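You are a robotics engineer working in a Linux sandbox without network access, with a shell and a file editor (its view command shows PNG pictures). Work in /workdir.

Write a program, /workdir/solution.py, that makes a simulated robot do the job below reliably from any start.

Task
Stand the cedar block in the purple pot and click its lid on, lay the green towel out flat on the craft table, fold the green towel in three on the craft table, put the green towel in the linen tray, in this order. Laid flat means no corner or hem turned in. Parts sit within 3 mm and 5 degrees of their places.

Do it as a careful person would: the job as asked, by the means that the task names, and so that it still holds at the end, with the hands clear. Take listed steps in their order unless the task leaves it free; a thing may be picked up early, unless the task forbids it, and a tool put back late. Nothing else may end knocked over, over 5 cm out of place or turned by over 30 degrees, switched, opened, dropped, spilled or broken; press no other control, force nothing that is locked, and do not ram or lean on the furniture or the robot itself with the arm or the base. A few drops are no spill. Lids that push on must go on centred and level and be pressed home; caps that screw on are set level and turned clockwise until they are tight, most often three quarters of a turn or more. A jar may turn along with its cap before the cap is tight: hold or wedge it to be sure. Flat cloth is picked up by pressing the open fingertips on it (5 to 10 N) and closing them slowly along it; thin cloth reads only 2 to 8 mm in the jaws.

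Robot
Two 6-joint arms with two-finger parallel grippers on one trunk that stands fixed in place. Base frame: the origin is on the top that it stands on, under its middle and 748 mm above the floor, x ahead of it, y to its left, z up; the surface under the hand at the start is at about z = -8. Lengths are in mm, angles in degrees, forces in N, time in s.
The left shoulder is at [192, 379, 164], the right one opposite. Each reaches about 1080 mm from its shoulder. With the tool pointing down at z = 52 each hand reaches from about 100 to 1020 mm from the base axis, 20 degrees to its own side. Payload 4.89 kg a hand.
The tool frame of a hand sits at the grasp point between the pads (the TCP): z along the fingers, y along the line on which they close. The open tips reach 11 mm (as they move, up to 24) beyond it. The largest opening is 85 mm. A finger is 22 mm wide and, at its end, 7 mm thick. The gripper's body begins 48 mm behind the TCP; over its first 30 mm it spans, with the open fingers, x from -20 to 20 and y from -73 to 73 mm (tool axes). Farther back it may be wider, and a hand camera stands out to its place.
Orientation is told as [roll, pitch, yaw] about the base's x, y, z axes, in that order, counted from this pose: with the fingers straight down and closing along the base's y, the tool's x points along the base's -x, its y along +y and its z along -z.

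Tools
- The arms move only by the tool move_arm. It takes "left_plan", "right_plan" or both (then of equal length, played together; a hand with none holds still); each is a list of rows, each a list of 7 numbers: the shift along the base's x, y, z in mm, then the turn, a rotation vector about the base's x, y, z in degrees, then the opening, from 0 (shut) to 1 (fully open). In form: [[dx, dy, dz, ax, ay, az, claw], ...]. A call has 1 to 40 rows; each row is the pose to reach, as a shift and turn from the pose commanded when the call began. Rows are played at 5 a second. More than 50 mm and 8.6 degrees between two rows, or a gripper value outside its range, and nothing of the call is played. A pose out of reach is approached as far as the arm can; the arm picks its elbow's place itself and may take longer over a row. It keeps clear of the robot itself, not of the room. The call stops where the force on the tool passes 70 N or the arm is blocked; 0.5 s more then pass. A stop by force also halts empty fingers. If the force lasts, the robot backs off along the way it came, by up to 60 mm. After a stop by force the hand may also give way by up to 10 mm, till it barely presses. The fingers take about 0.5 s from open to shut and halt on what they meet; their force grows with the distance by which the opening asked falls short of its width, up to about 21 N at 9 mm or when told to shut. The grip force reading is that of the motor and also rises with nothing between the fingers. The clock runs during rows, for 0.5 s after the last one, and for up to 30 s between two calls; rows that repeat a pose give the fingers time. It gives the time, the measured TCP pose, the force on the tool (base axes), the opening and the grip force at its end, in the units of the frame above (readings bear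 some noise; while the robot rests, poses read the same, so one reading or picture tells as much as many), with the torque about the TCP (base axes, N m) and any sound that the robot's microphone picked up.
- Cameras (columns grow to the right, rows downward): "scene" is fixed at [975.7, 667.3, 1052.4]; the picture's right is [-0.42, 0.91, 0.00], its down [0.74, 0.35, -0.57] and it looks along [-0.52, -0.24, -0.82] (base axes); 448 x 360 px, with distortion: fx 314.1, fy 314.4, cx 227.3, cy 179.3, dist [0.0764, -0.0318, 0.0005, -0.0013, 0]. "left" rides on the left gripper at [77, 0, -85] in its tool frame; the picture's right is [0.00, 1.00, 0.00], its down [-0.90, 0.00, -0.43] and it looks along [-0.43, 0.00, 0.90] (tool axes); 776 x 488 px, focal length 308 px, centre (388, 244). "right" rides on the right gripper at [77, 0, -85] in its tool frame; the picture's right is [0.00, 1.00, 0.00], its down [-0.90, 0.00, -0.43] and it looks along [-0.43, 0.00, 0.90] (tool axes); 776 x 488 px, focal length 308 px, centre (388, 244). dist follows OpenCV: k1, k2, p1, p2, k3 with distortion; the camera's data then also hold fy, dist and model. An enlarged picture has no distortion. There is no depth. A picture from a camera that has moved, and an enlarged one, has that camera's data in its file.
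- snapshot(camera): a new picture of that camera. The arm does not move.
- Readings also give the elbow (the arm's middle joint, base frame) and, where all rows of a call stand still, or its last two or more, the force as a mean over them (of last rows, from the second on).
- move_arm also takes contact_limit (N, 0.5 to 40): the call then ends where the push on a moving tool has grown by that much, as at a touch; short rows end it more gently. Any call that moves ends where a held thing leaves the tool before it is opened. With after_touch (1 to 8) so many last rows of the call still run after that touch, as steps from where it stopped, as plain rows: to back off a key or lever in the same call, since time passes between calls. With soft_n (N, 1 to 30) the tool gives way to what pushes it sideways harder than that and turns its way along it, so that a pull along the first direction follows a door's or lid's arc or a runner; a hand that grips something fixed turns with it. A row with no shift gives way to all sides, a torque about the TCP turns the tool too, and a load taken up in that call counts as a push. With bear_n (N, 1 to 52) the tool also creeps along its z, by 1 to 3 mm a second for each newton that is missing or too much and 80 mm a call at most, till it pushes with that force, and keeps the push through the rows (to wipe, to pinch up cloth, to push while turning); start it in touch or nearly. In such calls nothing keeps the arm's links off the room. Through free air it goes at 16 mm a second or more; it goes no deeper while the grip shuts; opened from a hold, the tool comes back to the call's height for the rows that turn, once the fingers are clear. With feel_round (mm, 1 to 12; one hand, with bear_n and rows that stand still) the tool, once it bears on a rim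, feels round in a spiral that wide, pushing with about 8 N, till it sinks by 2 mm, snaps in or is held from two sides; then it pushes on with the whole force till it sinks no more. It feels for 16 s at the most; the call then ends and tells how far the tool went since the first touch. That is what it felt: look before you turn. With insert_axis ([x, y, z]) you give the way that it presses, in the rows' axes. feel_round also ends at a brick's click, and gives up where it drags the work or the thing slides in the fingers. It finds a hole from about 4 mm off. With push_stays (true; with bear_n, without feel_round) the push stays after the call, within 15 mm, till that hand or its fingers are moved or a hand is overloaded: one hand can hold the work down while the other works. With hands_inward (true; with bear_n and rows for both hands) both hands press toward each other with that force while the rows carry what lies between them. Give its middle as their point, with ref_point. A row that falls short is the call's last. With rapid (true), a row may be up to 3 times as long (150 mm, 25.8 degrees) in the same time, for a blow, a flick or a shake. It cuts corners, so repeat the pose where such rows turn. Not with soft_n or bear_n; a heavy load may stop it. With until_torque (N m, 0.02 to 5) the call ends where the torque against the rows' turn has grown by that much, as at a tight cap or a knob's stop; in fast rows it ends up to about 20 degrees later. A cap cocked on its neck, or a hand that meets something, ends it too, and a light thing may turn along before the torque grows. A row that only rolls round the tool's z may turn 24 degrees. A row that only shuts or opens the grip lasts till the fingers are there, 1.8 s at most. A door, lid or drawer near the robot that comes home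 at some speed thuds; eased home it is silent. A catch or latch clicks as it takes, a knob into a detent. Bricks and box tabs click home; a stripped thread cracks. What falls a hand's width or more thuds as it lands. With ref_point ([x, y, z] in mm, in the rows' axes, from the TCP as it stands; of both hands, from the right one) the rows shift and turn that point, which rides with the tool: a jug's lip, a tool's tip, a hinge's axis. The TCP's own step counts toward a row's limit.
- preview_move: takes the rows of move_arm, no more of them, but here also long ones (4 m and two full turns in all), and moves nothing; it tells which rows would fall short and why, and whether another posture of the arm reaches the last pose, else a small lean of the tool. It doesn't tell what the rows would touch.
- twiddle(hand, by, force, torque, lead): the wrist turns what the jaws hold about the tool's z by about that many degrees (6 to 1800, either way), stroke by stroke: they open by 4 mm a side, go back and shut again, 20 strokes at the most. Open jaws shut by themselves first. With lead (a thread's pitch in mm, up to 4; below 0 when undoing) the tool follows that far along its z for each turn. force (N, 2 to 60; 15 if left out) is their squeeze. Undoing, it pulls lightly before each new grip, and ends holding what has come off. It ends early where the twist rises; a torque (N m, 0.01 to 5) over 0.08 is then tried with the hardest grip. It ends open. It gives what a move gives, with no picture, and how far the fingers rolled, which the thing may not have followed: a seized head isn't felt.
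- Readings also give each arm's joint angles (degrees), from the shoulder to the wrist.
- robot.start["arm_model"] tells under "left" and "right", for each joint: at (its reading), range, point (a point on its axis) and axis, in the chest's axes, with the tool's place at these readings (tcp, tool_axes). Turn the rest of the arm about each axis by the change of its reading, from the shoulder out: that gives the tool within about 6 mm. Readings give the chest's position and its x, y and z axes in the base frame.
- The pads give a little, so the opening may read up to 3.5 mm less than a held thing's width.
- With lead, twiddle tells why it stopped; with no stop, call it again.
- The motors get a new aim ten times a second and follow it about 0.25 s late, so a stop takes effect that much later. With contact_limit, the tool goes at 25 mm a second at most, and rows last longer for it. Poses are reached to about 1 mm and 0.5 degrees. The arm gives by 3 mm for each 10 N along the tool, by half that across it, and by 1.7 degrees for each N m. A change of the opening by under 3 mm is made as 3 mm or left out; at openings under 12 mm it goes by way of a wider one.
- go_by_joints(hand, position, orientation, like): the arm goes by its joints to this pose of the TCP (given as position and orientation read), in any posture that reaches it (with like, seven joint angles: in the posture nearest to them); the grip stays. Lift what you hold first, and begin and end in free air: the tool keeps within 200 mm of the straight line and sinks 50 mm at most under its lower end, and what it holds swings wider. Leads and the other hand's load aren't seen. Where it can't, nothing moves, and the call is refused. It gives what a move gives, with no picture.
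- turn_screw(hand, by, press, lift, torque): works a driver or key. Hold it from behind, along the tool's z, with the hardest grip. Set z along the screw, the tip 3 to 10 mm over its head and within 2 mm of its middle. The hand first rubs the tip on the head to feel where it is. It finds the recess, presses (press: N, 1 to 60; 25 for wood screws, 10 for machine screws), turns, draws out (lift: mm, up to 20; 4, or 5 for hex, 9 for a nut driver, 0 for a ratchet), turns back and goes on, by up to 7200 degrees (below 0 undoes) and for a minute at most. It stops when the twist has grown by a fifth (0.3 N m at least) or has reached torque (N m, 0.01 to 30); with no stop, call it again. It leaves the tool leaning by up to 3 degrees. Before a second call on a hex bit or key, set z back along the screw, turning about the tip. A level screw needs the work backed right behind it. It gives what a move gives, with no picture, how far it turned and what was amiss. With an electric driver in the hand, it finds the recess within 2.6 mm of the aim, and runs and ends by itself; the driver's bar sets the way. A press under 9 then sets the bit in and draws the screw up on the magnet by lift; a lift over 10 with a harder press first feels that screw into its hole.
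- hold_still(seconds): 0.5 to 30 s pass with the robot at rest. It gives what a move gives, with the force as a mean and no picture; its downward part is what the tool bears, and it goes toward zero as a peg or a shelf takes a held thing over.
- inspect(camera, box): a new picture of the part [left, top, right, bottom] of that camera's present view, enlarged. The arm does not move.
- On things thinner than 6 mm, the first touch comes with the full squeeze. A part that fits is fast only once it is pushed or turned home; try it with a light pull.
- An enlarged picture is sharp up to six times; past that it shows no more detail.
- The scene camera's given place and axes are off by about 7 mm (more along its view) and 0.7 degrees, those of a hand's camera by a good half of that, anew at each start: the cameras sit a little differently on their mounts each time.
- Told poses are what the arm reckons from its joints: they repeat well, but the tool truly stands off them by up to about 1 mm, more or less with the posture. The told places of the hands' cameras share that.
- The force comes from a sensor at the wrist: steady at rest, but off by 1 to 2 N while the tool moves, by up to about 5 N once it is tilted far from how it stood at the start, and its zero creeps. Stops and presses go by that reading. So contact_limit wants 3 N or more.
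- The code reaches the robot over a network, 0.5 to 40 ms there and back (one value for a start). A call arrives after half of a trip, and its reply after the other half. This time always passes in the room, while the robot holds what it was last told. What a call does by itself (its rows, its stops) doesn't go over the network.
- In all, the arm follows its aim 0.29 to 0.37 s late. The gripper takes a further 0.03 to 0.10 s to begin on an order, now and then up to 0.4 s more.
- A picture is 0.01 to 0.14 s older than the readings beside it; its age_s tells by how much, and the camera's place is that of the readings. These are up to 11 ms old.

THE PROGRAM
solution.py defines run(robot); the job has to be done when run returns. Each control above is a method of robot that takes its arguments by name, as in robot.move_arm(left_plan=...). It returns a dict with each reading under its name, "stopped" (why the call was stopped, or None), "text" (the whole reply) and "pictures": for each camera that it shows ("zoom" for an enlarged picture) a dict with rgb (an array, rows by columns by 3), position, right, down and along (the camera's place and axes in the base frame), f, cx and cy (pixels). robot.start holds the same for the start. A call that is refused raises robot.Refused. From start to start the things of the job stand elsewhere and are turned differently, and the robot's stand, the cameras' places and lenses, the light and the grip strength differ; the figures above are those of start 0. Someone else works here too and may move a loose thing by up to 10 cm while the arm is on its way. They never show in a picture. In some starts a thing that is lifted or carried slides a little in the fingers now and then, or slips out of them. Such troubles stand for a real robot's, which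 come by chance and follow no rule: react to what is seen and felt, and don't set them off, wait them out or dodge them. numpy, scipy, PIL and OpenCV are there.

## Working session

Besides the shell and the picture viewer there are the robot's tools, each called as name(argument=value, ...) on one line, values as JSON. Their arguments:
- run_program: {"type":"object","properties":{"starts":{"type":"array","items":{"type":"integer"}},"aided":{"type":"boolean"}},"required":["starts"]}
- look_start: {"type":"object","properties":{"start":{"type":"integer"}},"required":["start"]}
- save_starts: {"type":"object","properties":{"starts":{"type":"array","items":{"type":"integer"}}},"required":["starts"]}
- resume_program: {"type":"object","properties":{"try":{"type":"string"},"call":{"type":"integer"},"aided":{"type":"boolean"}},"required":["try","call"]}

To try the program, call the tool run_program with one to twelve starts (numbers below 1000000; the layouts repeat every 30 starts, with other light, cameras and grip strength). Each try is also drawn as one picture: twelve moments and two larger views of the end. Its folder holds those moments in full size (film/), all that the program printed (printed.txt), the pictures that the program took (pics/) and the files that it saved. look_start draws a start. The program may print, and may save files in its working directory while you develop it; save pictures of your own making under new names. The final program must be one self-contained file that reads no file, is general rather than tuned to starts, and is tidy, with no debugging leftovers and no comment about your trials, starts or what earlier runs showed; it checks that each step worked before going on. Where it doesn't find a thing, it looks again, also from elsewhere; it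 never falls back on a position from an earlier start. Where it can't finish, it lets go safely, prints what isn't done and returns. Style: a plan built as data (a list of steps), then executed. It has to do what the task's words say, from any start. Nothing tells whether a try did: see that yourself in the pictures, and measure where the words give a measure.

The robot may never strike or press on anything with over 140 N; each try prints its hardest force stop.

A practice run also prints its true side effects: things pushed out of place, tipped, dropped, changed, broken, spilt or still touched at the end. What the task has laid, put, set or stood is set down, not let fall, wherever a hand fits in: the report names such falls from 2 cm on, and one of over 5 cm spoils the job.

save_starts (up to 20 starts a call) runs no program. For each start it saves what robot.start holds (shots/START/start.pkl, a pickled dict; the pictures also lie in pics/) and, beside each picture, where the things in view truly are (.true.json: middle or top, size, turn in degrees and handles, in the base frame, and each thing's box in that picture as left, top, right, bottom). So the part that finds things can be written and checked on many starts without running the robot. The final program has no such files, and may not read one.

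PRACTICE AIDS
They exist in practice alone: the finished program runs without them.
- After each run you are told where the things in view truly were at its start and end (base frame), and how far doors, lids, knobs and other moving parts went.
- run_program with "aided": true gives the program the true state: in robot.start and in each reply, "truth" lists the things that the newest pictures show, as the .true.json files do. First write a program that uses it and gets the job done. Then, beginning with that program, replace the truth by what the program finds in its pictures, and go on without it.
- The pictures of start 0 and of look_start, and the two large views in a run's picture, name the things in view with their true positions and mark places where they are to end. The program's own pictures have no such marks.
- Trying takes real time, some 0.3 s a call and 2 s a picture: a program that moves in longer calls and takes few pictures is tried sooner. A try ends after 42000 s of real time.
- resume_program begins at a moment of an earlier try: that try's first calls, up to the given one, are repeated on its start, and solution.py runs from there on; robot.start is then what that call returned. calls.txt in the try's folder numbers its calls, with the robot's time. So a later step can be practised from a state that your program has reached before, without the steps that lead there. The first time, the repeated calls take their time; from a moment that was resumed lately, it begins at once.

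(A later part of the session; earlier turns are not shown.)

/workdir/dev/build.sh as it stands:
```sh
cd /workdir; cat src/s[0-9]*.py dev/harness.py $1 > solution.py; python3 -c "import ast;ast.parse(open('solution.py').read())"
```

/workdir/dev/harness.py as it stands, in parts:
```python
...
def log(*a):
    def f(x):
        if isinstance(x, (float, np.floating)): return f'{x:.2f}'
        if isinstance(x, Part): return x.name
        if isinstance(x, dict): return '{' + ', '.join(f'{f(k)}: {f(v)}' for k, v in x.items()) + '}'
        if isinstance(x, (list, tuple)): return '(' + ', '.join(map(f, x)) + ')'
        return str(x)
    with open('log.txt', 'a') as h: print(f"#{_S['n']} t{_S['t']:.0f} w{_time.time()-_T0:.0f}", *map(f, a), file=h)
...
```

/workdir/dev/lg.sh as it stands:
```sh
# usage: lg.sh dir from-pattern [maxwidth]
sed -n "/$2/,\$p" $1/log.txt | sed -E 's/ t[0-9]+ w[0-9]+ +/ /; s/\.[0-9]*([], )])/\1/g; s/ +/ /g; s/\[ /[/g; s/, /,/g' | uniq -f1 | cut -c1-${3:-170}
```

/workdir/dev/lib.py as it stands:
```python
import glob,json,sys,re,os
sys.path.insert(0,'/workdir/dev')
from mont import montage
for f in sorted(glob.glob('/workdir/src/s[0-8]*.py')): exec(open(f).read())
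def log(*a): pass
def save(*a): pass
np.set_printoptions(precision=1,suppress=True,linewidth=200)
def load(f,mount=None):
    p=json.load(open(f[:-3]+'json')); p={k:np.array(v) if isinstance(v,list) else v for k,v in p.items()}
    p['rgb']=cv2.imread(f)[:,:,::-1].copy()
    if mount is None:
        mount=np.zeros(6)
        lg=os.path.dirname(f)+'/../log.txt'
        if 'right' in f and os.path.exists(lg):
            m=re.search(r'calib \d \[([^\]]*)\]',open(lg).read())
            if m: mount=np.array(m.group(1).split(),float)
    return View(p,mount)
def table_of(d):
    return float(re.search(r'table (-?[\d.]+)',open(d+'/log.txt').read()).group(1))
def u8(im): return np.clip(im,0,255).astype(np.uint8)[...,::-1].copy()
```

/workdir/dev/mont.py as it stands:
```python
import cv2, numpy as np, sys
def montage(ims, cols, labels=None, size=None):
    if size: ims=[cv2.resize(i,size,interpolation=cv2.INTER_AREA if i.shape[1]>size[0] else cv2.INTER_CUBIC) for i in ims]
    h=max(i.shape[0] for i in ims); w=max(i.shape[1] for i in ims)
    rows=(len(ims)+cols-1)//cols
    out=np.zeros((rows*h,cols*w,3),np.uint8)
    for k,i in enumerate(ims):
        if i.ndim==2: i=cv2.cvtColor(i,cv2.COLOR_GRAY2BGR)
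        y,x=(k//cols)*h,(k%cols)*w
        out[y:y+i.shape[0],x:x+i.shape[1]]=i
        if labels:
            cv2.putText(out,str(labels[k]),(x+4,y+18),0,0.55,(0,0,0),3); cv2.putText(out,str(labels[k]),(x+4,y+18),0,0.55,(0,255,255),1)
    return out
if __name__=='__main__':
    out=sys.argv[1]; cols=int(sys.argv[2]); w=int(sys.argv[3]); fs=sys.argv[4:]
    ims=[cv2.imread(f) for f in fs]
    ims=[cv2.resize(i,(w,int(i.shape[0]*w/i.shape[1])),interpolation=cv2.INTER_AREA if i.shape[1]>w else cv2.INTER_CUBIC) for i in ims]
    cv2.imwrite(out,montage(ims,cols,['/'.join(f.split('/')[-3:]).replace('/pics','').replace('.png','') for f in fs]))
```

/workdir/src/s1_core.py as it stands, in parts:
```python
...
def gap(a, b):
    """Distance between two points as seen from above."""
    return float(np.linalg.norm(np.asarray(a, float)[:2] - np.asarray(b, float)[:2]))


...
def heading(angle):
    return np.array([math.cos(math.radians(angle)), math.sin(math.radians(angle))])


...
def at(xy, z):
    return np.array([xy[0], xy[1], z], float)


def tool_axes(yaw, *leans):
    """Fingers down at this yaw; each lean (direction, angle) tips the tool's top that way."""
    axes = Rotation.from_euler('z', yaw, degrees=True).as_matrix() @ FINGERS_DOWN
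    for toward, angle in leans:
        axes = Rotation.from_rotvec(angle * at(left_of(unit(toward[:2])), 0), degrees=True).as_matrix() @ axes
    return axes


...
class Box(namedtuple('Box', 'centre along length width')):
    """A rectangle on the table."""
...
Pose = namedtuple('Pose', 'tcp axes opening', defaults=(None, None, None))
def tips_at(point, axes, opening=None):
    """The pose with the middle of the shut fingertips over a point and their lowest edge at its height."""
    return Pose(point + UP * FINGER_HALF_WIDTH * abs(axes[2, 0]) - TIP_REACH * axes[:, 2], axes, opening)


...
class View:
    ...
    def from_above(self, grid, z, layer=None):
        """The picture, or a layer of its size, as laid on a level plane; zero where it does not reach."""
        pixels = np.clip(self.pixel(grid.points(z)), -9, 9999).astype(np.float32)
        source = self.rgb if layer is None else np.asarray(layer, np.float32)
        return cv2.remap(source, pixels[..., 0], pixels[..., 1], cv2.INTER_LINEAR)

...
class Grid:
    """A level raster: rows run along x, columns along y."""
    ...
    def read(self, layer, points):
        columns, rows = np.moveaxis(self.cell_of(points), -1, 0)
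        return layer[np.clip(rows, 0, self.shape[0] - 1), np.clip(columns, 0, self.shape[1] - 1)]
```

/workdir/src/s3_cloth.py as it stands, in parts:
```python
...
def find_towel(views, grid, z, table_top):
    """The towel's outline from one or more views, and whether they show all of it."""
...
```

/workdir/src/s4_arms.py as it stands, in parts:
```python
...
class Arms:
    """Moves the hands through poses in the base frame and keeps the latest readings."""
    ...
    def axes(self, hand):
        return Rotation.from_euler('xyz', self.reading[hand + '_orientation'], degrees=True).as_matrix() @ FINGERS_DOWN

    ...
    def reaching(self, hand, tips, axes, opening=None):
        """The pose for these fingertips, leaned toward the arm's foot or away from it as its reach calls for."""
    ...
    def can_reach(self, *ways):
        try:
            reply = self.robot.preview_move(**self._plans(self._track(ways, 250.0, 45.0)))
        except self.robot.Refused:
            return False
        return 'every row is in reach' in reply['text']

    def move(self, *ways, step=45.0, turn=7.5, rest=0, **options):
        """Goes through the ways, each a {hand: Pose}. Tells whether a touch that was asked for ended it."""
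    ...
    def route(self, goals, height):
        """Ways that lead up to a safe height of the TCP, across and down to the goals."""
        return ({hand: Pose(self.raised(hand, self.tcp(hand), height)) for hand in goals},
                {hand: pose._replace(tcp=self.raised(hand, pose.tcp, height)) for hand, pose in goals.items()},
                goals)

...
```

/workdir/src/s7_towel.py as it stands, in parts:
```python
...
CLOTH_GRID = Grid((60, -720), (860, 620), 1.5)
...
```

run_program(starts=[130,151,152,158,137,155], aided=true)

```text
start 130: the program ran to its end; ended at 406 s after 207 calls; force stops 0; side effects: none; picture: runs/018_start130/film.png
truly, at the start (base frame, mm): moth guard pot middle [288.0, 413.0, 13.0], turned -108.0 degrees; cedar block middle [290.0, 510.0, 15.0], turned -132.0 degrees; vented lid middle [261.0, 332.0, 12.0], turned -108.0 degrees; green towel middle [356.0, 133.0, 17.0], its own corners [[288.0, 101.0, -3.0], [323.0, 28.0, -3.0], [442.0, 1.0, 15.0], [495.0, 283.0, 7.0]], 34% lying open; craft table top [351.0, 90.0, -6.0], turned -91.0 degrees; linen top [339.0, -274.0, 0.0], turned -95.0 degrees; linen tray middle [339.0, -274.0, 12.0], turned -95.0 degrees
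truly, at the end (base frame, mm): moth guard pot middle [288.0, 413.0, 13.0], turned -108.0 degrees; vented lid middle [288.0, 413.0, 31.0], turned -108.0 degrees; green towel middle [403.0, 68.0, 13.0], its own corners [[332.0, 48.0, -3.0], [201.0, 37.0, 4.0], [441.0, -28.0, -3.0], [616.0, 97.0, 8.0]], 34% lying open; craft table top [351.0, 90.0, -6.0], turned -91.0 degrees; linen top [339.0, -274.0, 0.0], turned -95.0 degrees; beige project tray middle [566.0, 86.0, -133.0], turned -91.0 degrees; green project tray middle [566.0, 86.0, -258.0], turned -91.0 degrees; linen tray middle [339.0, -274.0, 12.0], turned -95.0 degrees
truly, parts that move: bead organiser red lid turns from 0 (shut) to 110 (open) degrees: -0 at the start, -0 to -0 on the way, -0 at the end; bead organiser orange lid turns from 0 (shut) to 110 (open) degrees: -0 at the start, -0 to -0 on the way, -0 at the end; bead organiser yellow lid turns from 0 (shut) to 110 (open) degrees: -0 at the start, -0 to -0 on the way, -0 at the end; bead organiser green lid turns from 0 (shut) to 110 (open) degrees: -0 at the start, -0 to -0 on the way, -0 at the end
lay the towel out flat: a pose was out of reach
fold its far third over: a pose was out of reach
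lay the towel out flat: a pose was out of reach
Not done: lay the towel out flat; fold its far third over; fold its near third over; put it in the linen tray

start 151: the program ran to its end; ended at 521 s after 248 calls; force stops 0; side effects: none; picture: runs/018_start151/film.png
truly, at the start (base frame, mm): moth guard pot middle [267.0, 193.0, 18.0], turned -84.0 degrees; cedar block middle [280.0, 297.0, 20.0], turned 67.0 degrees; vented lid middle [275.0, 108.0, 17.0], turned -84.0 degrees; green towel middle [366.0, -86.0, 25.0], its own corners [[299.0, -121.0, 2.0], [334.0, -194.0, 2.0], [333.0, -149.0, 73.0], [502.0, 46.0, 29.0]], 22% lying open; linen top [356.0, -490.0, 5.0], turned -102.0 degrees; small yellow t-shirt middle [630.0, 291.0, 31.0], its own corners (two of the hem, then the upper outer ends) [[551.0, 289.0, 0.0], [623.0, 295.0, 0.0], [676.0, 191.0, 0.0], [578.0, 370.0, 0.0]], the middle of its top edge [713.0, 266.0, 4.0], 21% lying open; linen tray middle [356.0, -490.0, 17.0], turned -102.0 degrees; little grey board middle [267.0, 193.0, 5.0], turned -84.0 degrees; bead organiser red lid middle [834.0, 303.0, 45.0], turned to -0.0 degrees (shut 0.0, open 110.0); white sock roll middle [677.0, 195.0, -107.0], turned 155.0 degrees; pink sock roll middle [674.0, 110.0, -107.0], turned 108.0 degrees
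truly, at the end (base frame, mm): moth guard pot middle [266.0, 193.0, 18.0], turned -84.0 degrees; vented lid middle [266.0, 193.0, 36.0], turned -84.0 degrees; green towel middle [414.0, -159.0, 15.0], its own corners [[383.0, -132.0, 32.0], [632.0, -132.0, 7.0], [246.0, -94.0, 7.0], [306.0, -185.0, 2.0]], 34% lying open; craft table top [328.0, -139.0, -1.0], turned -92.0 degrees; linen top [356.0, -490.0, 5.0], turned -102.0 degrees; sock organiser middle [543.0, -146.0, -112.0], turned -92.0 degrees; beige project tray middle [543.0, -146.0, -128.0], turned -92.0 degrees; blue sock roll middle [671.0, 25.0, -107.0], turned 61.0 degrees; pink sock roll middle [674.0, 110.0, -107.0], turned 108.0 degrees; swift foot middle [603.0, -148.0, -221.0], turned -92.0 degrees; green project tray middle [543.0, -146.0, -253.0], turned -92.0 degrees; linen tray middle [356.0, -490.0, 17.0], turned -102.0 degrees; white sock roll middle [677.0, 195.0, -107.0], turned 155.0 degrees; small yellow t-shirt middle [630.0, 291.0, 31.0], its own corners (two of the hem, then the upper outer ends) [[551.0, 289.0, 0.0], [623.0, 295.0, 0.0], [676.0, 191.0, 0.0], [578.0, 370.0, 0.0]], the middle of its top edge [713.0, 266.0, 4.0], 21% lying open
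truly, parts that move: bead organiser red lid turns from 0 (shut) to 110 (open) degrees: -0 at the start, -0 to -0 on the way, -0 at the end; bead organiser orange lid turns from 0 (shut) to 110 (open) degrees: -0 at the start, -0 to -0 on the way, -0 at the end; bead organiser yellow lid turns from 0 (shut) to 110 (open) degrees: -0 at the start, -0 to -0 on the way, -0 at the end
lay the towel out flat: a pose was out of reach
fold its far third over: a pose was out of reach
fold its far third over: a pose was out of reach
Not done: lay the towel out flat; fold its far third over; fold its near third over; put it in the linen tray

start 152: the program ran to its end; ended at 344 s after 214 calls; force stops 0; side effects: none; picture: runs/018_start152/film.png
truly, at the start (base frame, mm): moth guard pot middle [220.0, 321.0, 18.0], turned 80.0 degrees; cedar block middle [222.0, 390.0, 20.0], turned -99.0 degrees; vented lid middle [196.0, 228.0, 17.0], turned -99.0 degrees; green towel middle [225.0, 34.0, 22.0], its own corners [[156.0, 5.0, 2.0], [194.0, -70.0, 2.0], [210.0, -65.0, 21.0], [327.0, 194.0, 35.0]], 26% lying open; craft table top [255.0, -8.0, -1.0], turned -91.0 degrees; linen top [397.0, -344.0, 5.0], turned -95.0 degrees; linen tray middle [397.0, -344.0, 17.0], turned -95.0 degrees
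truly, at the end (base frame, mm): moth guard pot middle [220.0, 322.0, 18.0], turned 80.0 degrees; vented lid middle [220.0, 322.0, 36.0], turned -99.0 degrees; green towel middle [397.0, -348.0, 15.0], its own corners [[265.0, -241.0, 11.0], [550.0, -284.0, 41.0], [533.0, -431.0, 19.0], [239.0, -392.0, 14.0]], 35% lying open; craft table top [255.0, -8.0, -1.0], turned -91.0 degrees; linen top [397.0, -344.0, 5.0], turned -95.0 degrees; linen tray middle [397.0, -344.0, 17.0], turned -95.0 degrees; small yellow t-shirt middle [555.0, 424.0, 31.0], its own corners (two of the hem, then the upper outer ends) [[476.0, 421.0, 0.0], [548.0, 428.0, 0.0], [601.0, 324.0, 0.0], [502.0, 502.0, 0.0]], the middle of its top edge [638.0, 399.0, 4.0], 21% lying open
truly, parts that move: bead organiser red lid turns from 0 (shut) to 110 (open) degrees: -0 at the start, -0 to -0 on the way, -0 at the end; bead organiser orange lid turns from 0 (shut) to 110 (open) degrees: -0 at the start, -0 to -0 on the way, -0 at the end; bead organiser yellow lid turns from 0 (shut) to 110 (open) degrees: -0 at the start, -0 to -0 on the way, -0 at the end; bead organiser green lid turns from 0 (shut) to 110 (open) degrees: -0 at the start, -0 to -0 on the way, -0 at the end; bead organiser blue lid turns from 0 (shut) to 110 (open) degrees: -0 at the start, -0 to -0 on the way, -0 at the end; bead organiser purple lid turns from 0 (shut) to 110 (open) degrees: -0 at the start, -0 to -0 on the way, -0 at the end
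All steps are done.

start 158: the program ran to its end; ended at 256 s after 143 calls; force stops 0; side effects: none; picture: runs/018_start158/film.png
truly, at the start (base frame, mm): moth guard pot middle [301.0, 300.0, 13.0], turned 160.0 degrees; cedar block middle [331.0, 378.0, 15.0], turned -101.0 degrees; vented lid middle [300.0, 216.0, 12.0], turned -101.0 degrees; green towel middle [379.0, 53.0, 16.0], its own corners [[302.0, 38.0, -3.0], [323.0, -43.0, -3.0], [424.0, -93.0, 23.0], [554.0, 159.0, 9.0]], 34% lying open; craft table top [330.0, -20.0, -6.0], turned -96.0 degrees; linen top [335.0, -395.0, 0.0], turned -86.0 degrees; small yellow t-shirt middle [664.0, 385.0, 26.0], its own corners (two of the hem, then the upper outer ends) [[585.0, 389.0, -5.0], [657.0, 389.0, -5.0], [702.0, 282.0, -5.0], [618.0, 467.0, -5.0]], the middle of its top edge [745.0, 353.0, -1.0], 21% lying open; bead organiser red lid middle [868.0, 382.0, 40.0], turned to -0.0 degrees (shut 0.0, open 110.0); bead organiser orange lid middle [907.0, 377.0, 40.0], turned to -0.0 degrees (shut 0.0, open 110.0); bead organiser yellow lid middle [947.0, 373.0, 40.0], turned to -0.0 degrees (shut 0.0, open 110.0); white sock roll middle [703.0, 286.0, -112.0], turned 151.0 degrees; bead organiser middle [966.0, 373.0, 26.0], turned -6.0 degrees; bead organiser green lid middle [986.0, 369.0, 40.0], turned to -0.0 degrees (shut 0.0, open 110.0); pink sock roll middle [694.0, 201.0, -112.0], turned 104.0 degrees; linen tray middle [335.0, -395.0, 12.0], turned -86.0 degrees; bead organiser blue lid middle [1025.0, 364.0, 40.0], turned to -0.0 degrees (shut 0.0, open 110.0)
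truly, at the end (base frame, mm): moth guard pot middle [302.0, 301.0, 13.0], turned 160.0 degrees; vented lid middle [302.0, 301.0, 31.0], turned -101.0 degrees; green towel middle [415.0, -39.0, -3.0], its own corners [[165.0, 104.0, -3.0], [178.0, -189.0, -3.0], [663.0, -180.0, -2.0], [657.0, 100.0, 1.0]], 100% lying open; craft table top [330.0, -20.0, -6.0], turned -96.0 degrees; linen top [335.0, -395.0, 0.0], turned -86.0 degrees; little grey board middle [316.0, 300.0, 0.0], turned -101.0 degrees; linen tray middle [335.0, -395.0, 12.0], turned -86.0 degrees
truly, parts that move: bead organiser red lid turns from 0 (shut) to 110 (open) degrees: -0 at the start, -0 to -0 on the way, -0 at the end; bead organiser orange lid turns from 0 (shut) to 110 (open) degrees: -0 at the start, -0 to -0 on the way, -0 at the end; bead organiser yellow lid turns from 0 (shut) to 110 (open) degrees: -0 at the start, -0 to -0 on the way, -0 at the end; bead organiser green lid turns from 0 (shut) to 110 (open) degrees: -0 at the start, -0 to -0 on the way, -0 at the end; bead organiser blue lid turns from 0 (shut) to 110 (open) degrees: -0 at the start, -0 to -0 on the way, -0 at the end
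lay the towel out flat: a pose was out of reach
lay the towel out flat: a pose was out of reach
Not done: lay the towel out flat; fold its far third over; fold its near third over; put it in the linen tray

start 137: the program ran to its end; ended at 508 s after 237 calls; force stops 0; side effects: none; picture: runs/018_start137/film.png
truly, at the start (base frame, mm): moth guard pot middle [277.0, 421.0, 13.0], turned -100.0 degrees; cedar block middle [291.0, 500.0, 15.0], turned -100.0 degrees; vented lid middle [249.0, 338.0, 12.0], turned 37.0 degrees; green towel middle [353.0, 148.0, 18.0], its own corners [[281.0, 125.0, -3.0], [306.0, 47.0, -3.0], [335.0, 64.0, 28.0], [515.0, 271.0, 14.0]], 28% lying open; craft table top [337.0, 100.0, -6.0], turned -93.0 degrees; linen top [346.0, -267.0, 0.0], turned -85.0 degrees; linen tray middle [346.0, -267.0, 12.0], turned -85.0 degrees; beige project tray middle [551.0, 89.0, -133.0], turned -93.0 degrees
truly, at the end (base frame, mm): moth guard pot middle [277.0, 421.0, 13.0], turned -100.0 degrees; vented lid middle [277.0, 421.0, 31.0], turned 37.0 degrees; green towel middle [430.0, 136.0, 10.0], its own corners [[341.0, 161.0, -3.0], [347.0, 102.0, -2.0], [545.0, -6.0, -3.0], [617.0, 94.0, -3.0]], 39% lying open; craft table top [337.0, 100.0, -6.0], turned -93.0 degrees; linen top [346.0, -267.0, 0.0], turned -85.0 degrees; beige project tray middle [551.0, 89.0, -133.0], turned -93.0 degrees; green project tray middle [551.0, 89.0, -258.0], turned -93.0 degrees; small yellow t-shirt middle [647.0, 524.0, 26.0], its own corners (two of the hem, then the upper outer ends) [[568.0, 524.0, -4.0], [640.0, 528.0, -4.0], [691.0, 423.0, -5.0], [596.0, 604.0, -5.0]], the middle of its top edge [729.0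, 497.0, -1.0], 21% lying open; little grey board middle [277.0, 421.0, 0.0], turned -100.0 degrees
truly, parts that move: bead organiser red lid turns from 0 (shut) to 110 (open) degrees: -0 at the start, -0 to -0 on the way, -0 at the end; bead organiser orange lid turns from 0 (shut) to 110 (open) degrees: -0 at the start, -0 to -0 on the way, -0 at the end; bead organiser yellow lid turns from 0 (shut) to 110 (open) degrees: -0 at the start, -0 to -0 on the way, -0 at the end; bead organiser green lid turns from 0 (shut) to 110 (open) degrees: -0 at the start, -0 to -0 on the way, -0 at the end; bead organiser blue lid turns from 0 (shut) to 110 (open) degrees: -0 at the start, -0 to -0 on the way, -0 at the end
lay the towel out flat: a pose was out of reach
fold its far third over: a pose was out of reach
lay the towel out flat: the towel's diagonal was not found
Not done: lay the towel out flat; fold its far third over; fold its near third over; put it in the linen tray

start 155: the program ran to its end; ended at 302 s after 191 calls; force stops 0; side effects: wj towel is still touched; picture: runs/018_start155/film.png
truly, at the start (base frame, mm): moth guard pot middle [288.0, 255.0, 10.0], turned -67.0 degrees; cedar block middle [257.0, 329.0, 12.0], turned -67.0 degrees; vented lid middle [308.0, 179.0, 9.0], turned 29.0 degrees; green towel middle [319.0, -38.0, 14.0], its own corners [[251.0, -70.0, -6.0], [289.0, -143.0, -6.0], [410.0, -160.0, 7.0], [443.0, 124.0, 7.0]], 33% lying open; craft table top [348.0, -76.0, -9.0], turned -91.0 degrees; linen top [402.0, -418.0, -3.0], turned -91.0 degrees; small yellow t-shirt middle [640.0, 360.0, 23.0], its own corners (two of the hem, then the upper outer ends) [[561.0, 357.0, -8.0], [633.0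, 364.0, -8.0], [688.0, 261.0, -8.0], [586.0, 438.0, -8.0]], the middle of its top edge [723.0, 337.0, -4.0], 21% lying open; bead organiser red lid middle [843.0, 377.0, 37.0], turned to -0.0 degrees (shut 0.0, open 110.0); bead organiser orange lid middle [883.0, 377.0, 37.0], turned to -0.0 degrees (shut 0.0, open 110.0); linen tray middle [402.0, -418.0, 9.0], turned -91.0 degrees; bead organiser yellow lid middle [923.0, 376.0, 37.0], turned to -0.0 degrees (shut 0.0, open 110.0); long divider middle [560.0, -369.0, -124.0], turned -1.0 degrees; white sock roll middle [689.0, 265.0, -115.0], turned 156.0 degrees; bead organiser middle [942.0, 378.0, 23.0], turned -1.0 degrees; bead organiser green lid middle [962.0, 376.0, 37.0], turned to -0.0 degrees (shut 0.0, open 110.0); long divider middle [559.0, -411.0, -124.0], turned -1.0 degrees
truly, at the end (base frame, mm): moth guard pot middle [288.0, 256.0, 10.0], turned -67.0 degrees; vented lid middle [288.0, 256.0, 28.0], turned 29.0 degrees; green towel middle [379.0, -68.0, -4.0], its own corners [[193.0, 85.0, -6.0], [185.0, -210.0, 1.0], [368.0, -210.0, 11.0], [367.0, 78.0, 0.0]], 69% lying open; craft table top [348.0, -76.0, -9.0], turned -91.0 degrees; linen top [402.0, -418.0, -3.0], turned -91.0 degrees; linen tray middle [402.0, -418.0, 9.0], turned -91.0 degrees; sock organiser middle [563.0, -78.0, -120.0], turned -91.0 degrees; beige project tray middle [563.0, -78.0, -136.0], turned -91.0 degrees; long divider middle [560.0, -369.0, -124.0], turned -1.0 degrees; long divider middle [559.0, -411.0, -124.0], turned -1.0 degrees; green project tray middle [563.0, -78.0, -261.0], turned -91.0 degrees; small yellow t-shirt middle [640.0, 360.0, 23.0], its own corners (two of the hem, then the upper outer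 ends) [[561.0, 357.0, -8.0], [633.0, 364.0, -8.0], [688.0, 261.0, -8.0], [586.0, 438.0, -8.0]], the middle of its top edge [723.0, 337.0, -4.0], 21% lying open; swift foot middle [623.0, -79.0, -229.0], turned -91.0 degrees; little grey board middle [288.0, 255.0, -3.0], turned -67.0 degrees
truly, parts that move: bead organiser red lid turns from 0 (shut) to 110 (open) degrees: -0 at the start, -0 to -0 on the way, -0 at the end; bead organiser orange lid turns from 0 (shut) to 110 (open) degrees: -0 at the start, -0 to -0 on the way, -0 at the end; bead organiser yellow lid turns from 0 (shut) to 110 (open) degrees: -0 at the start, -0 to -0 on the way, -0 at the end; bead organiser green lid turns from 0 (shut) to 110 (open) degrees: -0 at the start, -0 to -0 on the way, -0 at the end
fold its far third over: a pose was out of reach
while letting go: a pose was out of reach
while letting go: a pose was out of reach
while letting go: a pose was out of reach
lay the towel out flat: the camera could not be brought over the towel
while letting go: a pose was out of reach
while letting go: a pose was out of reach
while letting go: a pose was out of reach
lay the towel out flat: the camera could not be brought over the towel
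while letting go: a pose was out of reach
while letting go: a pose was out of reach
while letting go: a pose was out of reach
Not done: lay the towel out flat; fold its far third over; fold its near third over; put it in the linen tray
```

```bash
cd /workdir; for s in 130 151 158 137 155; do echo == $s; grep -B2 REACH runs/018_start$s/log.txt | grep -v '^--' | grep -v ' T ((' | sed -E 's/ t[0-9]+ w[0-9]+ +/ /; s/\.[0-9]*([], )])/\1/g; s/ +/ /g; s/out of reach, approached as far as the arm can//' | cut -c1-230 | head -7; done; sh dev/lg.sh runs/018_start152 lane
```

```text
== 130
#116 corner right [196 44] 37 99.13
#117 REACH right hand : row 2 (row 2: the arm would meet the other arm; short by 4 mm and 2 degrees)
#169 STEP fold its far third over
#172 pinch {left: (6, [651 218 -1]), right: (2, [639 -39 1])}
#173 REACH left hand : row 20 (row 20: the arm would meet the robot's body; short by 18 mm and 0 degrees)
#198 corner right [215 34] 32 101.44
#199 REACH right hand : row 2 (row 2: the arm would meet the other arm; short by 6 mm and 3 degrees)
== 151
#146 hanging [687 -6 496] [ 688 -254 496]
#150 REACH right hand : row 1 (row 1: the arm would meet the robot's body; short by 10 mm and 0 degrees)
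#159 STEP fold its far third over
#162 pinch {left: (4, [642 -26 1]), right: (6, [ 633 -289 1])}
#163 REACH right hand : row 17 (row 17: the arm would meet the robot's body; short by 3 mm and 4 degrees)
#236 STEP fold its far third over
#239 pinch {left: (3, [632 4 1]), right: (4, [ 632 -254 2])}
== 158
#109 hanging [680 81 491] [ 680 -161 491]
#113 REACH right hand : row 1 (row 1: the arm would meet the robot's body; short by 5 mm and 0 degrees)
#136 flat? True True
#136 flaw [-11 -1 1 -12 -2 -13] 10 1.01
#138 REACH right hand : row 5 (row 5: the arm would meet the robot's body; short by 5 mm and 0 degrees)
== 137
#107 corner right [191 66] 27 99.53
#108 REACH right hand : row 3 (row 3: the arm would meet the other arm; short by 17 mm and 6 degrees)
#163 STEP fold its far third over
#166 pinch {left: (6, [649 230 -2]), right: (4, [636 -30 -1])}
#167 REACH left hand : row 19 (row 19: the arm would meet the robot's body; short by 3 mm and 4 degrees)
== 155
#141 STEP fold its far third over
#144 pinch {left: (4, [648 52 -6 ]), right: (8, [ 643 -205 -4])}
#147 REACH right hand : row 2 (row 2: the arm would meet the robot's body; short by 22 mm and 0 degrees)
#147 TROUBLE fold its far third over a pose was out of reach
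#152 REACH right hand : row 1 (row 1: the arm would meet the robot's body; short by 17 mm and 0 degrees)
#152 TROUBLE in recover a pose was out of reach
#156 REACH right hand : row 1 (row 1: the arm would meet the robot's body; short by 18 mm and 0 degrees)
#119 lane ([386 0],[1 0],500,300) tray ([399 -343],[1 -0],366,236)
#119 STEP lay the towel out flat
#123 T ((156,5,2),(194,-70,2),(210,-65,21),(327,194,35)) 0 68.00
#123 outline 1 ([256 48],[0 0],273,211) (([161 -63],112),([239 -79 ],134),([330 201],57),([109 59],141))
#123 flat? True False
#123 flaw [-111 -150 -234 -321 -366 -259] 47 0.27
#127 corner left [335 190] -116 74.02
#127 T ((156,5,2),(194,-70,2),(210,-65,21),(327,194,35)) 0 68.00
#130 pinch {left: (6,[317 155 5])}
#136 corner right [270 -25] 55 100.20
#136 T ((423,16,2),(269,-29,2),(476,-21,35),(678,19,207)) 0 207.00
#139 pinch {right: (4,[292 6 1])}
#141 stretch True 549.83
#148 corner right [636 -127] 115 94.38
#148 T ((347,-50,6),(201,49,2),(637,-130,2),(719,113,61)) 0 61.00
#151 pinch {right: (4,[623 -94 2 ])}
#154 stretch True 250.16
#155 hanging [124 122 500] [124 -122 500]
#156 T ((159,174,60),(138,-115,33),(126,-123,510),(114,136,528)) 0 528.00
#166 T ((195,177,2),(156,-116,2),(640,-125,6),(660,141,8)) 0 17.00
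#166 outline 2 ([410 11],[1 -0],490,305) (([160 -113],103),([640 -122],102),([664 146],81),([196 177 ],99))
#166 flat? True False
#166 flaw [-22 0 -25 -13 -38 -6] 26 0.96
#169 pinch {left: (4,[230 158 2]),right: (7,[197 -103 1])}
#172 hanging [648 133 486 ] [647 -133 486 ]
#173 T ((647,144,486),(645,-148,488),(662,-138,24),(646,150,22)) 0 503.00
#180 T ((139,144,2),(138,-148,2),(632,-143,4),(632,149,6)) 1 6.00
#180 outline 1 ([387 -0],[1 0],495,300) (([142 -144],100),([633 -139],99),([634 149],88),([142 145 ],98))
#180 flat? True True
#180 flaw [-2 -2 -2 -2 -6 -0] 9 1.02
#180 STEP fold its far third over
#183 pinch {left: (2,[599 135 2]),right: (4,[599 -125 1])}
#190 T ((140,144,2),(140,-150,2),(314,-147,12),(316,143,8)) 0 16.00
#190 outline 1 ([308 0 ],[1 0],337,303) (([144 -145],100),([474 -150],90),([475 150 ],90),([141 144 ],98))
#190 flaw [8 -2 -2 -6 -1 -1] 5 1.02
#190 STEP fold its near third over
#193 pinch {left: (4,[177 129 2]),right: (4,[179 -131 1])}
#200 T ((471,144,20),(470,-148,23),(335,-146,23),(318,143,9)) 0 30.00
#200 outline 1 ([392 -1],[0 -1],309,166) (([315 -150],96),([472 -146],98),([473 147],95),([313 150],95))
#200 flaw [-19 -14 1 10 -2 -3] 6 0.96
#200 STEP put it in the linen tray
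#203 tray ([398 -341],[1 -0],366,236)
#206 pinch {right: (7,[394 -114 6])}
#209 T ((226,-246,63),(272,-267,354),(257,-394,334),(218,-363,44)) 0 354.00
#214 T ((265,-241,11),(550,-284,41),(533,-431,19),(239,-392,14)) 0 41.00
#214 outline 1 ([398 -344],[1 -0],309,172) (([238 -403 ],98),([531 -438],101),([556 -280],97),([271 -240],103))
#214 stowed [[140 -84]
 [151 75]
 [-136 88]
 [-154 -75]]
#214 flaw [-14 -9 -4 3 -13 0] 8 0.98
#214 END {cedar block: ([0 3 6],0),vented lid: ([0 1 18],0)}
#214 T ((265,-241,11),(550,-284,41),(533,-431,19),(239,-392,14)) 0 41.00
```

```bash
cd /workdir && python3 dev/mont.py view/a.png 3 620 $(ls runs/018_start152/pics/*right.png | tail -7 | sed 6d)
```

```text
(no output)
```

View /workdir/view/a.png

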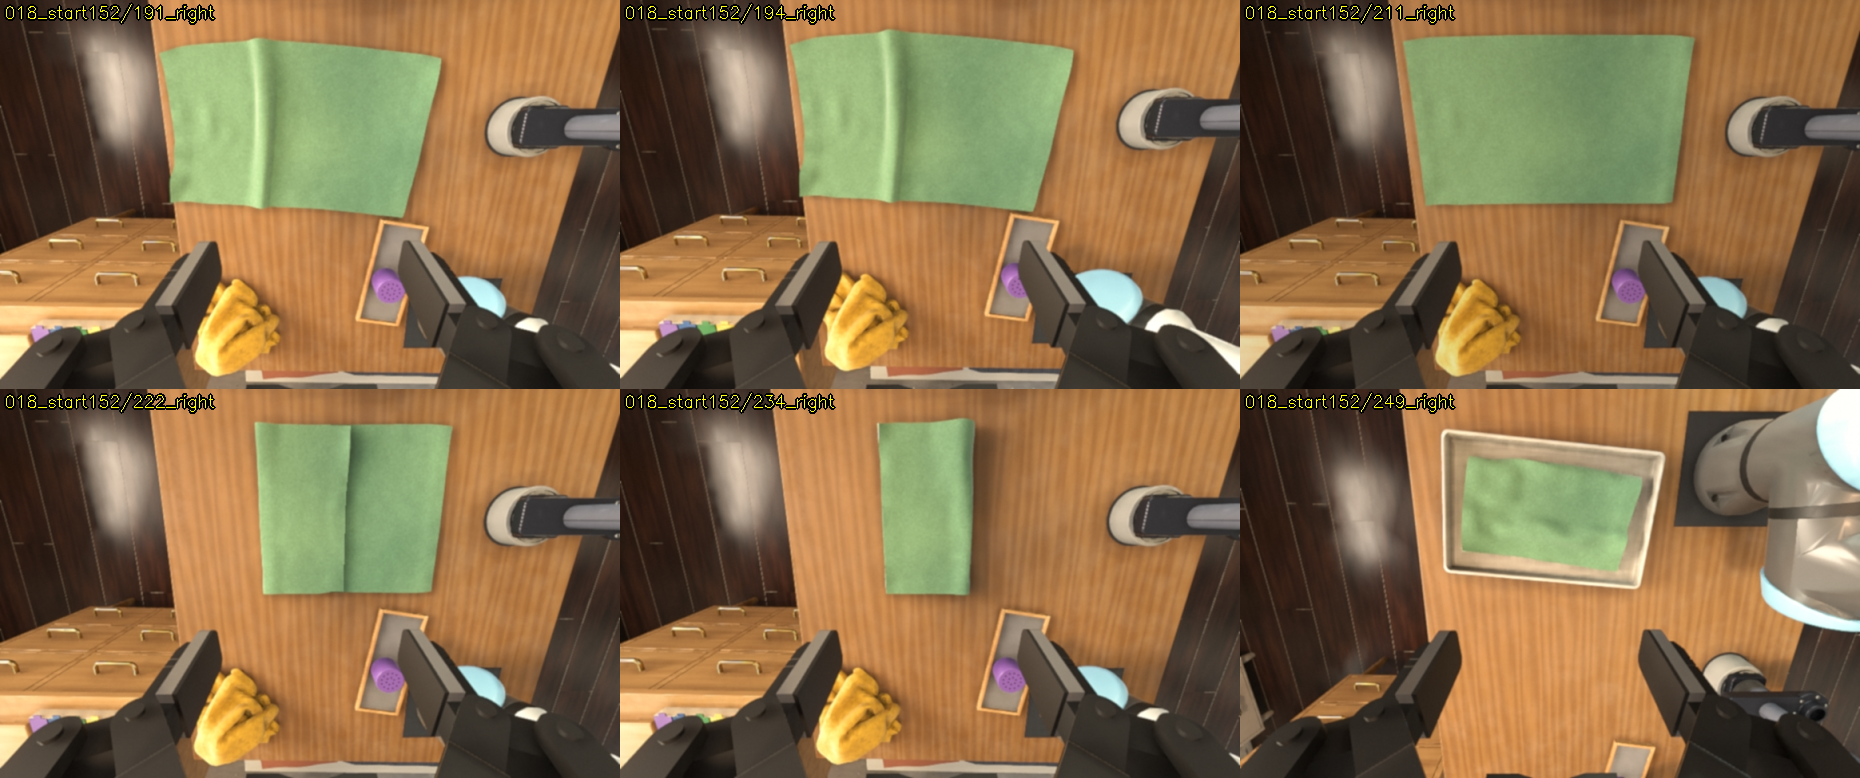

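```bash
cd /workdir && cat > dev/y.py <<'E'

def run(robot):
    arms = Arms(robot)
    arms.move(*arms.route({'left': Pose(at((450, 500), 380), tool_axes(-45), 40), 'right': Pose(at((450, -200), 200), tool_axes(60), 40)}, 300))
    base = arms.base['right']
    for z in (5, 110):
      for leanx in (0, 40):
        for b in (40, 60):
            row = []
            for yaw in (-90, 0, 45, 90, 135):
                lo, hi = 150, 340
                for _ in range(5):
                    r = (lo + hi) / 2
                    ax = tool_axes(yaw, (heading(180), leanx))
                    def P(r):
                        return {'right': tips_at(at(base + r * heading(b) + 266 * ax[:2, 2], z), ax)}
                    if arms.can_reach(P(380), P(r)): hi = r
                    else: lo = r
                row.append(round(hi))
            log('z', z, 'lean', leanx, 'bearing', b, row)
    for hx, hy, hz in ((680, -130, 180), (680, 0, 180), (680, 90, 180), (680, 170, 180), (730, 90, 310), (730, -45, 280), (730, 185, 35), (730, -35, 35)):
        L = arms.reaching('left', at((hx, hy), hz), tool_axes(-90))
        arms.move({'right': Pose(at((300, -200), 200), tool_axes(60))}, {'left': L})
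        row = []
        for x, z, yaw in ((180, 5, 90), (180, 116, 90), (180, 116, 130), (180, 300, 90), (260, 5, 90), (260, 116, 90), (260, 116, 130), (340, 116, 90)):
            lo, hi = -160, 200
            for _ in range(6):
                y = (lo + hi) / 2
                if arms.can_reach({'right': tips_at(at((x + 40, -160), z), tool_axes(yaw))}, {'right': tips_at(at((x, y), z), tool_axes(yaw))}): lo = y
                else: hi = y
            row.append(round(lo))
        log('holder', hx, hy, hz, row)
E
sh dev/build.sh dev/y.py
```

```text
(no output)
```

run_program(starts=[130], aided=true)

```text
start 130: the program ran to its end; ended at 25 s after 593 calls; force stops 0; side effects: none; picture: runs/019_start130/film.png
truly, at the start (base frame, mm): moth guard pot middle [288.0, 413.0, 13.0], turned -108.0 degrees; cedar block middle [290.0, 510.0, 15.0], turned -132.0 degrees; vented lid middle [261.0, 332.0, 12.0], turned -108.0 degrees; green towel middle [356.0, 133.0, 17.0], its own corners [[288.0, 101.0, -3.0], [323.0, 28.0, -3.0], [442.0, 1.0, 15.0], [495.0, 283.0, 7.0]], 34% lying open; craft table top [351.0, 90.0, -6.0], turned -91.0 degrees; linen top [339.0, -274.0, 0.0], turned -95.0 degrees; linen tray middle [339.0, -274.0, 12.0], turned -95.0 degrees
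truly, at the end (base frame, mm): cedar block middle [290.0, 510.0, 15.0], turned -132.0 degrees; vented lid middle [261.0, 332.0, 12.0], turned -108.0 degrees; green towel middle [356.0, 133.0, 17.0], its own corners [[288.0, 101.0, -3.0], [323.0, 28.0, -3.0], [442.0, 1.0, 15.0], [495.0, 283.0, 7.0]], 34% lying open; linen top [339.0, -274.0, 0.0], turned -95.0 degrees; linen tray middle [339.0, -274.0, 12.0], turned -95.0 degrees; beige project tray middle [566.0, 86.0, -133.0], turned -91.0 degrees; green project tray middle [566.0, 86.0, -258.0], turned -91.0 degrees
truly, parts that move: bead organiser red lid turns from 0 (shut) to 110 (open) degrees: -0 at the start, -0 to -0 on the way, -0 at the end; bead organiser orange lid turns from 0 (shut) to 110 (open) degrees: -0 at the start, -0 to -0 on the way, -0 at the end; bead organiser yellow lid turns from 0 (shut) to 110 (open) degrees: -0 at the start, -0 to -0 on the way, -0 at the end; bead organiser green lid turns from 0 (shut) to 110 (open) degrees: -0 at the start, -0 to -0 on the way, -0 at the end; bead organiser blue lid turns from 0 (shut) to 110 (open) degrees: -0 at the start, -0 to -0 on the way, -0 at the end
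```

```bash
cd /workdir && cat runs/019_start130/log.txt; for s in 130 151 158 137 155; do echo == $s; grep -E -A1 'hanging|STEP fold' runs/018_start$s/log.txt | grep -v '^--' | sed -E 's/ t[0-9]+ w[0-9]+ +/ /; s/\.[0-9]*([], )])/\1/g; s/ +/ /g' | cut -c1-120; grep -B1 outline runs/018_start$s/log.txt | grep ' T ((' | awk '{printf "%s ", $(NF-1)}'; echo; done
```

```text
#0 t0 w5 z 5 lean 0 bearing 40 (245, 251, 251, 251, 251)
#0 t0 w7 z 5 lean 0 bearing 60 (245, 251, 251, 251, 251)
#0 t0 w9 z 5 lean 40 bearing 40 (257, 257, 257, 257, 257)
#0 t0 w11 z 5 lean 40 bearing 60 (263, 263, 263, 263, 263)
#0 t0 w13 z 110 lean 0 bearing 40 (198, 203, 192, 198, 186)
#0 t0 w15 z 110 lean 0 bearing 60 (198, 203, 192, 203, 198)
#0 t0 w17 z 110 lean 40 bearing 40 (245, 239, 239, 245, 239)
#0 t0 w19 z 110 lean 40 bearing 60 (245, 239, 239, 245, 239)
#0 t0 w27 holder 680 -130 180 (110, 9, 9, -14, 194, -2, 3, 54)
#0 t0 w33 holder 680 0 180 (183, 76, 76, 48, 194, 88, 88, 194)
#0 t0 w38 holder 680 90 180 (194, 132, 132, 76, 194, 161, 161, 194)
#0 t0 w43 holder 680 170 180 (194, 178, 178, 104, 194, 194, 194, 194)
#0 t0 w49 holder 730 90 310 (183, 116, 116, 82, 194, 99, 99, 178)
#0 t0 w54 holder 730 -45 280 (138, 48, 48, 26, 194, 31, 31, 71)
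#0 t0 w60 holder 730 185 35 (183, 166, 172, 138, 194, 116, 116, 138)
#0 t0 w65 holder 730 -35 35 (127, 59, 59, 42, 110, 20, 20, 42)
== 130
#161 hanging [172 207 495] [172 -47 496]
#162 T ((177, 255, 41), (130, -30, 22), (173, -48, 503), (175, 210, 527)) 0 527.00
#169 STEP fold its far third over
#172 pinch {left: (6, [651 218 -1]), right: (2, [639 -39 1])}
0.34 0.42 1.00 0.32 
== 151
#132 hanging [164 -6 500] [ 163 -254 502]
#133 T ((183, 13, 49), (197, -278, 48), (164, -254, 505), (165, -3, 508)) 0 522.00
#146 hanging [687 -6 496] [ 688 -254 496]
#147 T ((684, -6, 504), (688, -256, 504), (766, -298, 49), (701, -27, 19)) 0 506.00
#159 STEP fold its far third over
#162 pinch {left: (4, [642 -26 1]), right: (6, [ 633 -289 1])}
#224 hanging [164 4 499] [ 164 -264 502 ]
#225 T ((168, -261, 509), (165, 6, 511), (139, 27, 20), (159, -260, 26)) 0 511.00
#236 STEP fold its far third over
#239 pinch {left: (3, [632 4 1]), right: (4, [ 632 -254 2])}
0.22 0.94 1.00 0.34 0.99 
== 158
#95 hanging [156 80 493] [ 155 -160 493]
#96 T ((105, 131, 32), (147, -151, 16), (154, -164, 504), (159, 80, 497)) 0 507.00
#109 hanging [680 81 491] [ 680 -161 491]
#110 T ((679, 80, 494), (679, -162, 494), (710, -223, 41), (713, 63, 14)) 0 506.00
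#128 hanging [156 81 492] [ 155 -162 492]
#129 T ((115, 101, 33), (137, -187, 39), (161, -158, 505), (157, 84, 499)) 0 506.00
0.34 0.98 1.00 1.00 
== 137
#152 hanging [163 225 497] [163 -44 496]
#153 T ((187, 291, 47), (146, 3, 7), (163, -46, 503), (165, 227, 522)) 0 522.00
#163 STEP fold its far third over
#166 pinch {left: (6, [649 230 -2]), right: (4, [636 -30 -1])}
0.28 0.42 0.99 0.45 
== 155
#133 hanging [172 51 492] [ 172 -210 493]
#134 T ((219, 75, 32), (179, -210, 19), (173, -212, 500), (177, 50, 513)) 0 513.00
#141 STEP fold its far third over
#144 pinch {left: (4, [648 52 -6 ]), right: (8, [ 643 -205 -4])}
0.33 0.99 
```

```bash
cd /workdir && cat > dev/tv.py <<'E'
# usage: tv.py 'runs/018_*' [minarea maxarea]: top views of every towel overview
exec(open('dev/lib.py').read())
ims=[];lab=[]
lo,hi=(float(sys.argv[2]),float(sys.argv[3])) if len(sys.argv)>3 else (0,2)
for d in sorted(sum((glob.glob(p) for p in sys.argv[1].split()),[])):
    z=table_of(d); last=None
    for f in sorted(glob.glob(d+'/pics/*right.png'))[8:]:
        v=load(f)
        if v.origin[2]<370 or abs(v.axes[0,0])<0.6: continue
        o,whole=find_towel([v],CLOTH_GRID,z+5,Box(np.array([380,-50]),heading(0),720,1200))
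        if o is None or not lo<o.area/150000<hi: continue
        g=Grid(o.box.centre-(280,190),o.box.centre+(280,190),1.5)
        im=u8(v.from_above(g,z+5))
        if last is not None and gap(last.centre,o.centre)<6 and abs(last.area-o.area)<3000 and int(f[-13:-10])-n<8: ims.pop(); lab.pop()
        last=o; n=int(f[-13:-10])
        ims.append(im); lab.append(d.split('start')[1]+'/'+f[-13:-10])
print(len(ims))
cv2.imwrite('view/a.png',montage(ims,min(len(ims),7),lab))
E
python3 dev/tv.py 'runs/018_*' 0.75 2; for s in 130 151 158 137 155; do echo == $s; grep -E ' flaw' runs/018_start$s/log.txt | awk '$NF>0.7'; done
```

```text
12
== 130
#169 t302 w686 flaw [-5.5  0.   0.5  0.1 -1.1 -1.2] 5.52 1.02
== 151
#140 t249 w534 flaw [ -8.8   3.9 -27.1 -50.9 -34.9 -34.5] 14.08 0.95
#159 t290 w663 flaw [-1.5 -5.4 -2.3 -2.7 -0.  -7.8] 7.76 1.01
#236 t485 w1268 flaw [-4.5  6.9  2.1 -4.   7.1 -7.7] 6.27 1.01
== 158
#103 t165 w256 flaw [-17.    0.4  -3.1 -12.8   1.3 -23.9] 11.19 0.99
#122 t206 w378 flaw [  0.5 -13.1  -6.9  -6.9  -4.4 -14. ] 8.53 1.01
#136 t245 w502 flaw [-11.7  -1.6   1.4 -12.3  -2.8 -13.5] 10.41 1.01
== 137
#163 t295 w651 flaw [-2.7  1.3  0.9 -4.5  3.  -6.8] 7.19 1.01
== 155
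#141 t256 w479 flaw [-4.7 -1.2 -7.8  0.7 -5.7 -3.5] 5.98 1.00
```

View /workdir/view/a.png

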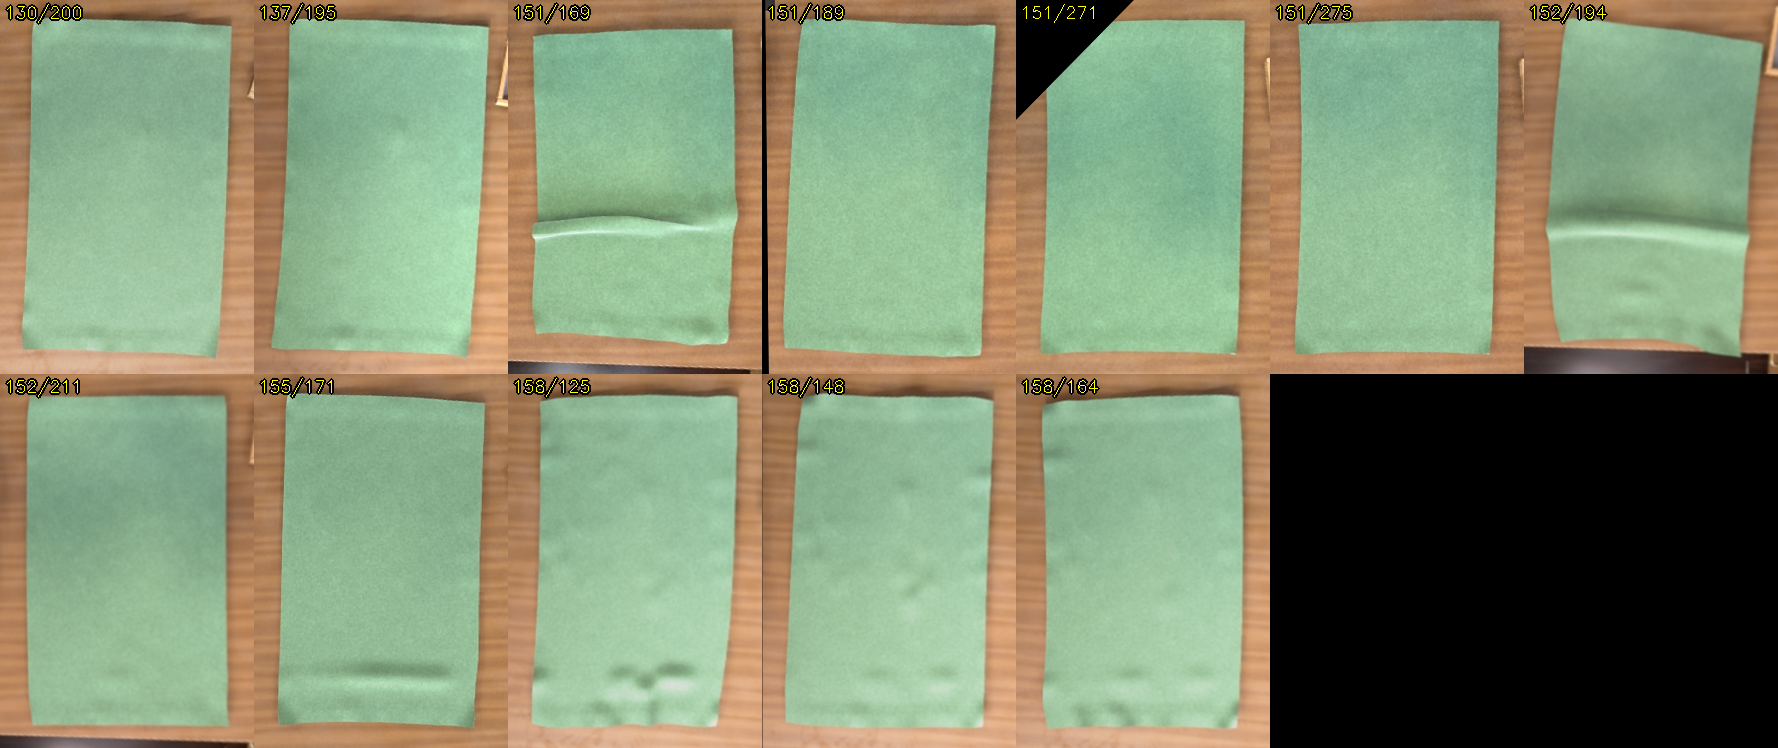

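```bash
cd /workdir && sh dev/lg.sh runs/018_start137 '#167' | grep -v flaw | head -50; sh dev/lg.sh runs/018_start130 '#117' | grep -E 'stretch|pinch' | head -8;  sh dev/lg.sh runs/018_start151 '#163' | grep -E 'stretch|pinch' | head -12
```

```text
#167 REACH left hand out of reach,approached as far as the arm can: row 19 (row 19: the arm would meet the robot's body; short by 3 mm and 4 degrees)
#167 TROUBLE fold its far third over a pose was out of reach
#168 T ((191,278,-3),(181,-19,-3),(422,-32,75),(420,250,96)) 0 96.00
#175 STEP lay the towel out flat
#179 T ((372,134,-1),(202,29,-3),(455,-35,-3),(628,98,4)) 0 42.00
#179 outline 1 ([401 70],[1 -0],450,216) (([173 6],101),([255 -28],139),([461 -37],135),([590 -39 ],106),([628 95],94),([383 180 ],134))
#179 flat? True True
#183 corner left [173 6 ] 11 93.37
#183 T ((372,134,-1),(202,29,-3),(455,-35,-3),(628,98,4)) 0 42.00
#186 pinch {left: (7,[213 12 3])}
#192 corner right [271 60] 25 84.09
#192 T ((665,42,-3),(683,88,147),(396,136,-3),(373,42,-3)) 0 192.00
#195 pinch {right: (7,[305 76 2])}
#197 stretch True 459.77
#198 stretch True 466.60
#207 corner left [280 194] -40 107.54
#207 T ((401,116,-3),(321,103,-3),(716,29,70),(727,104,91)) 0 194.00
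#210 pinch {left: (6,[309 170 0])}
#212 stretch True 442.44
#213 stretch True 448.02
#222 corner right [288 -34] 33 129.98
#222 T ((727,136,62),(725,135,97),(385,58,-3),(386,-3,-3)) 0 195.00
#225 pinch {right: (6,[320 -13 -1])}
#227 stretch True 449.47
#228 stretch True 455.66
#232 TROUBLE lay the towel out flat the towel's diagonal was not found
#233 T ((674,107,-3),(705,83,1),(229,107,-3),(228,24,35)) 0 125.00
#237 END {cedar block: ([0 2 6],0),vented lid: ([0 0 18],0)}
#237 T ((341,161,-3),(347,102,-2),(545,-6,-3),(617,94,-3)) 0 44.00
#136 pinch {left: (3,[585 77 -3])}
#145 pinch {right: (4,[243 60 -2])}
#147 stretch True 569.41
#157 pinch {right: (3,[618 -32 -2 ])}
#160 stretch True 260.67
#172 pinch {left: (6,[651 218 -1]),right: (2,[639 -39 1])}
#192 pinch {left: (2,[587 60 -3])}
#184 pinch {left: (5,[595 -152 2])}
#193 pinch {right: (3,[300 -64 3])}
#195 stretch True 452.73
#196 stretch True 455.81
#208 pinch {left: (4,[249 -9 7 ])}
#210 stretch True 519.90
#220 pinch {left: (4,[586 -8 2])}
#223 stretch True 274.37
#239 pinch {left: (3,[632 4 1]),right: (4,[632 -254 2])}
```

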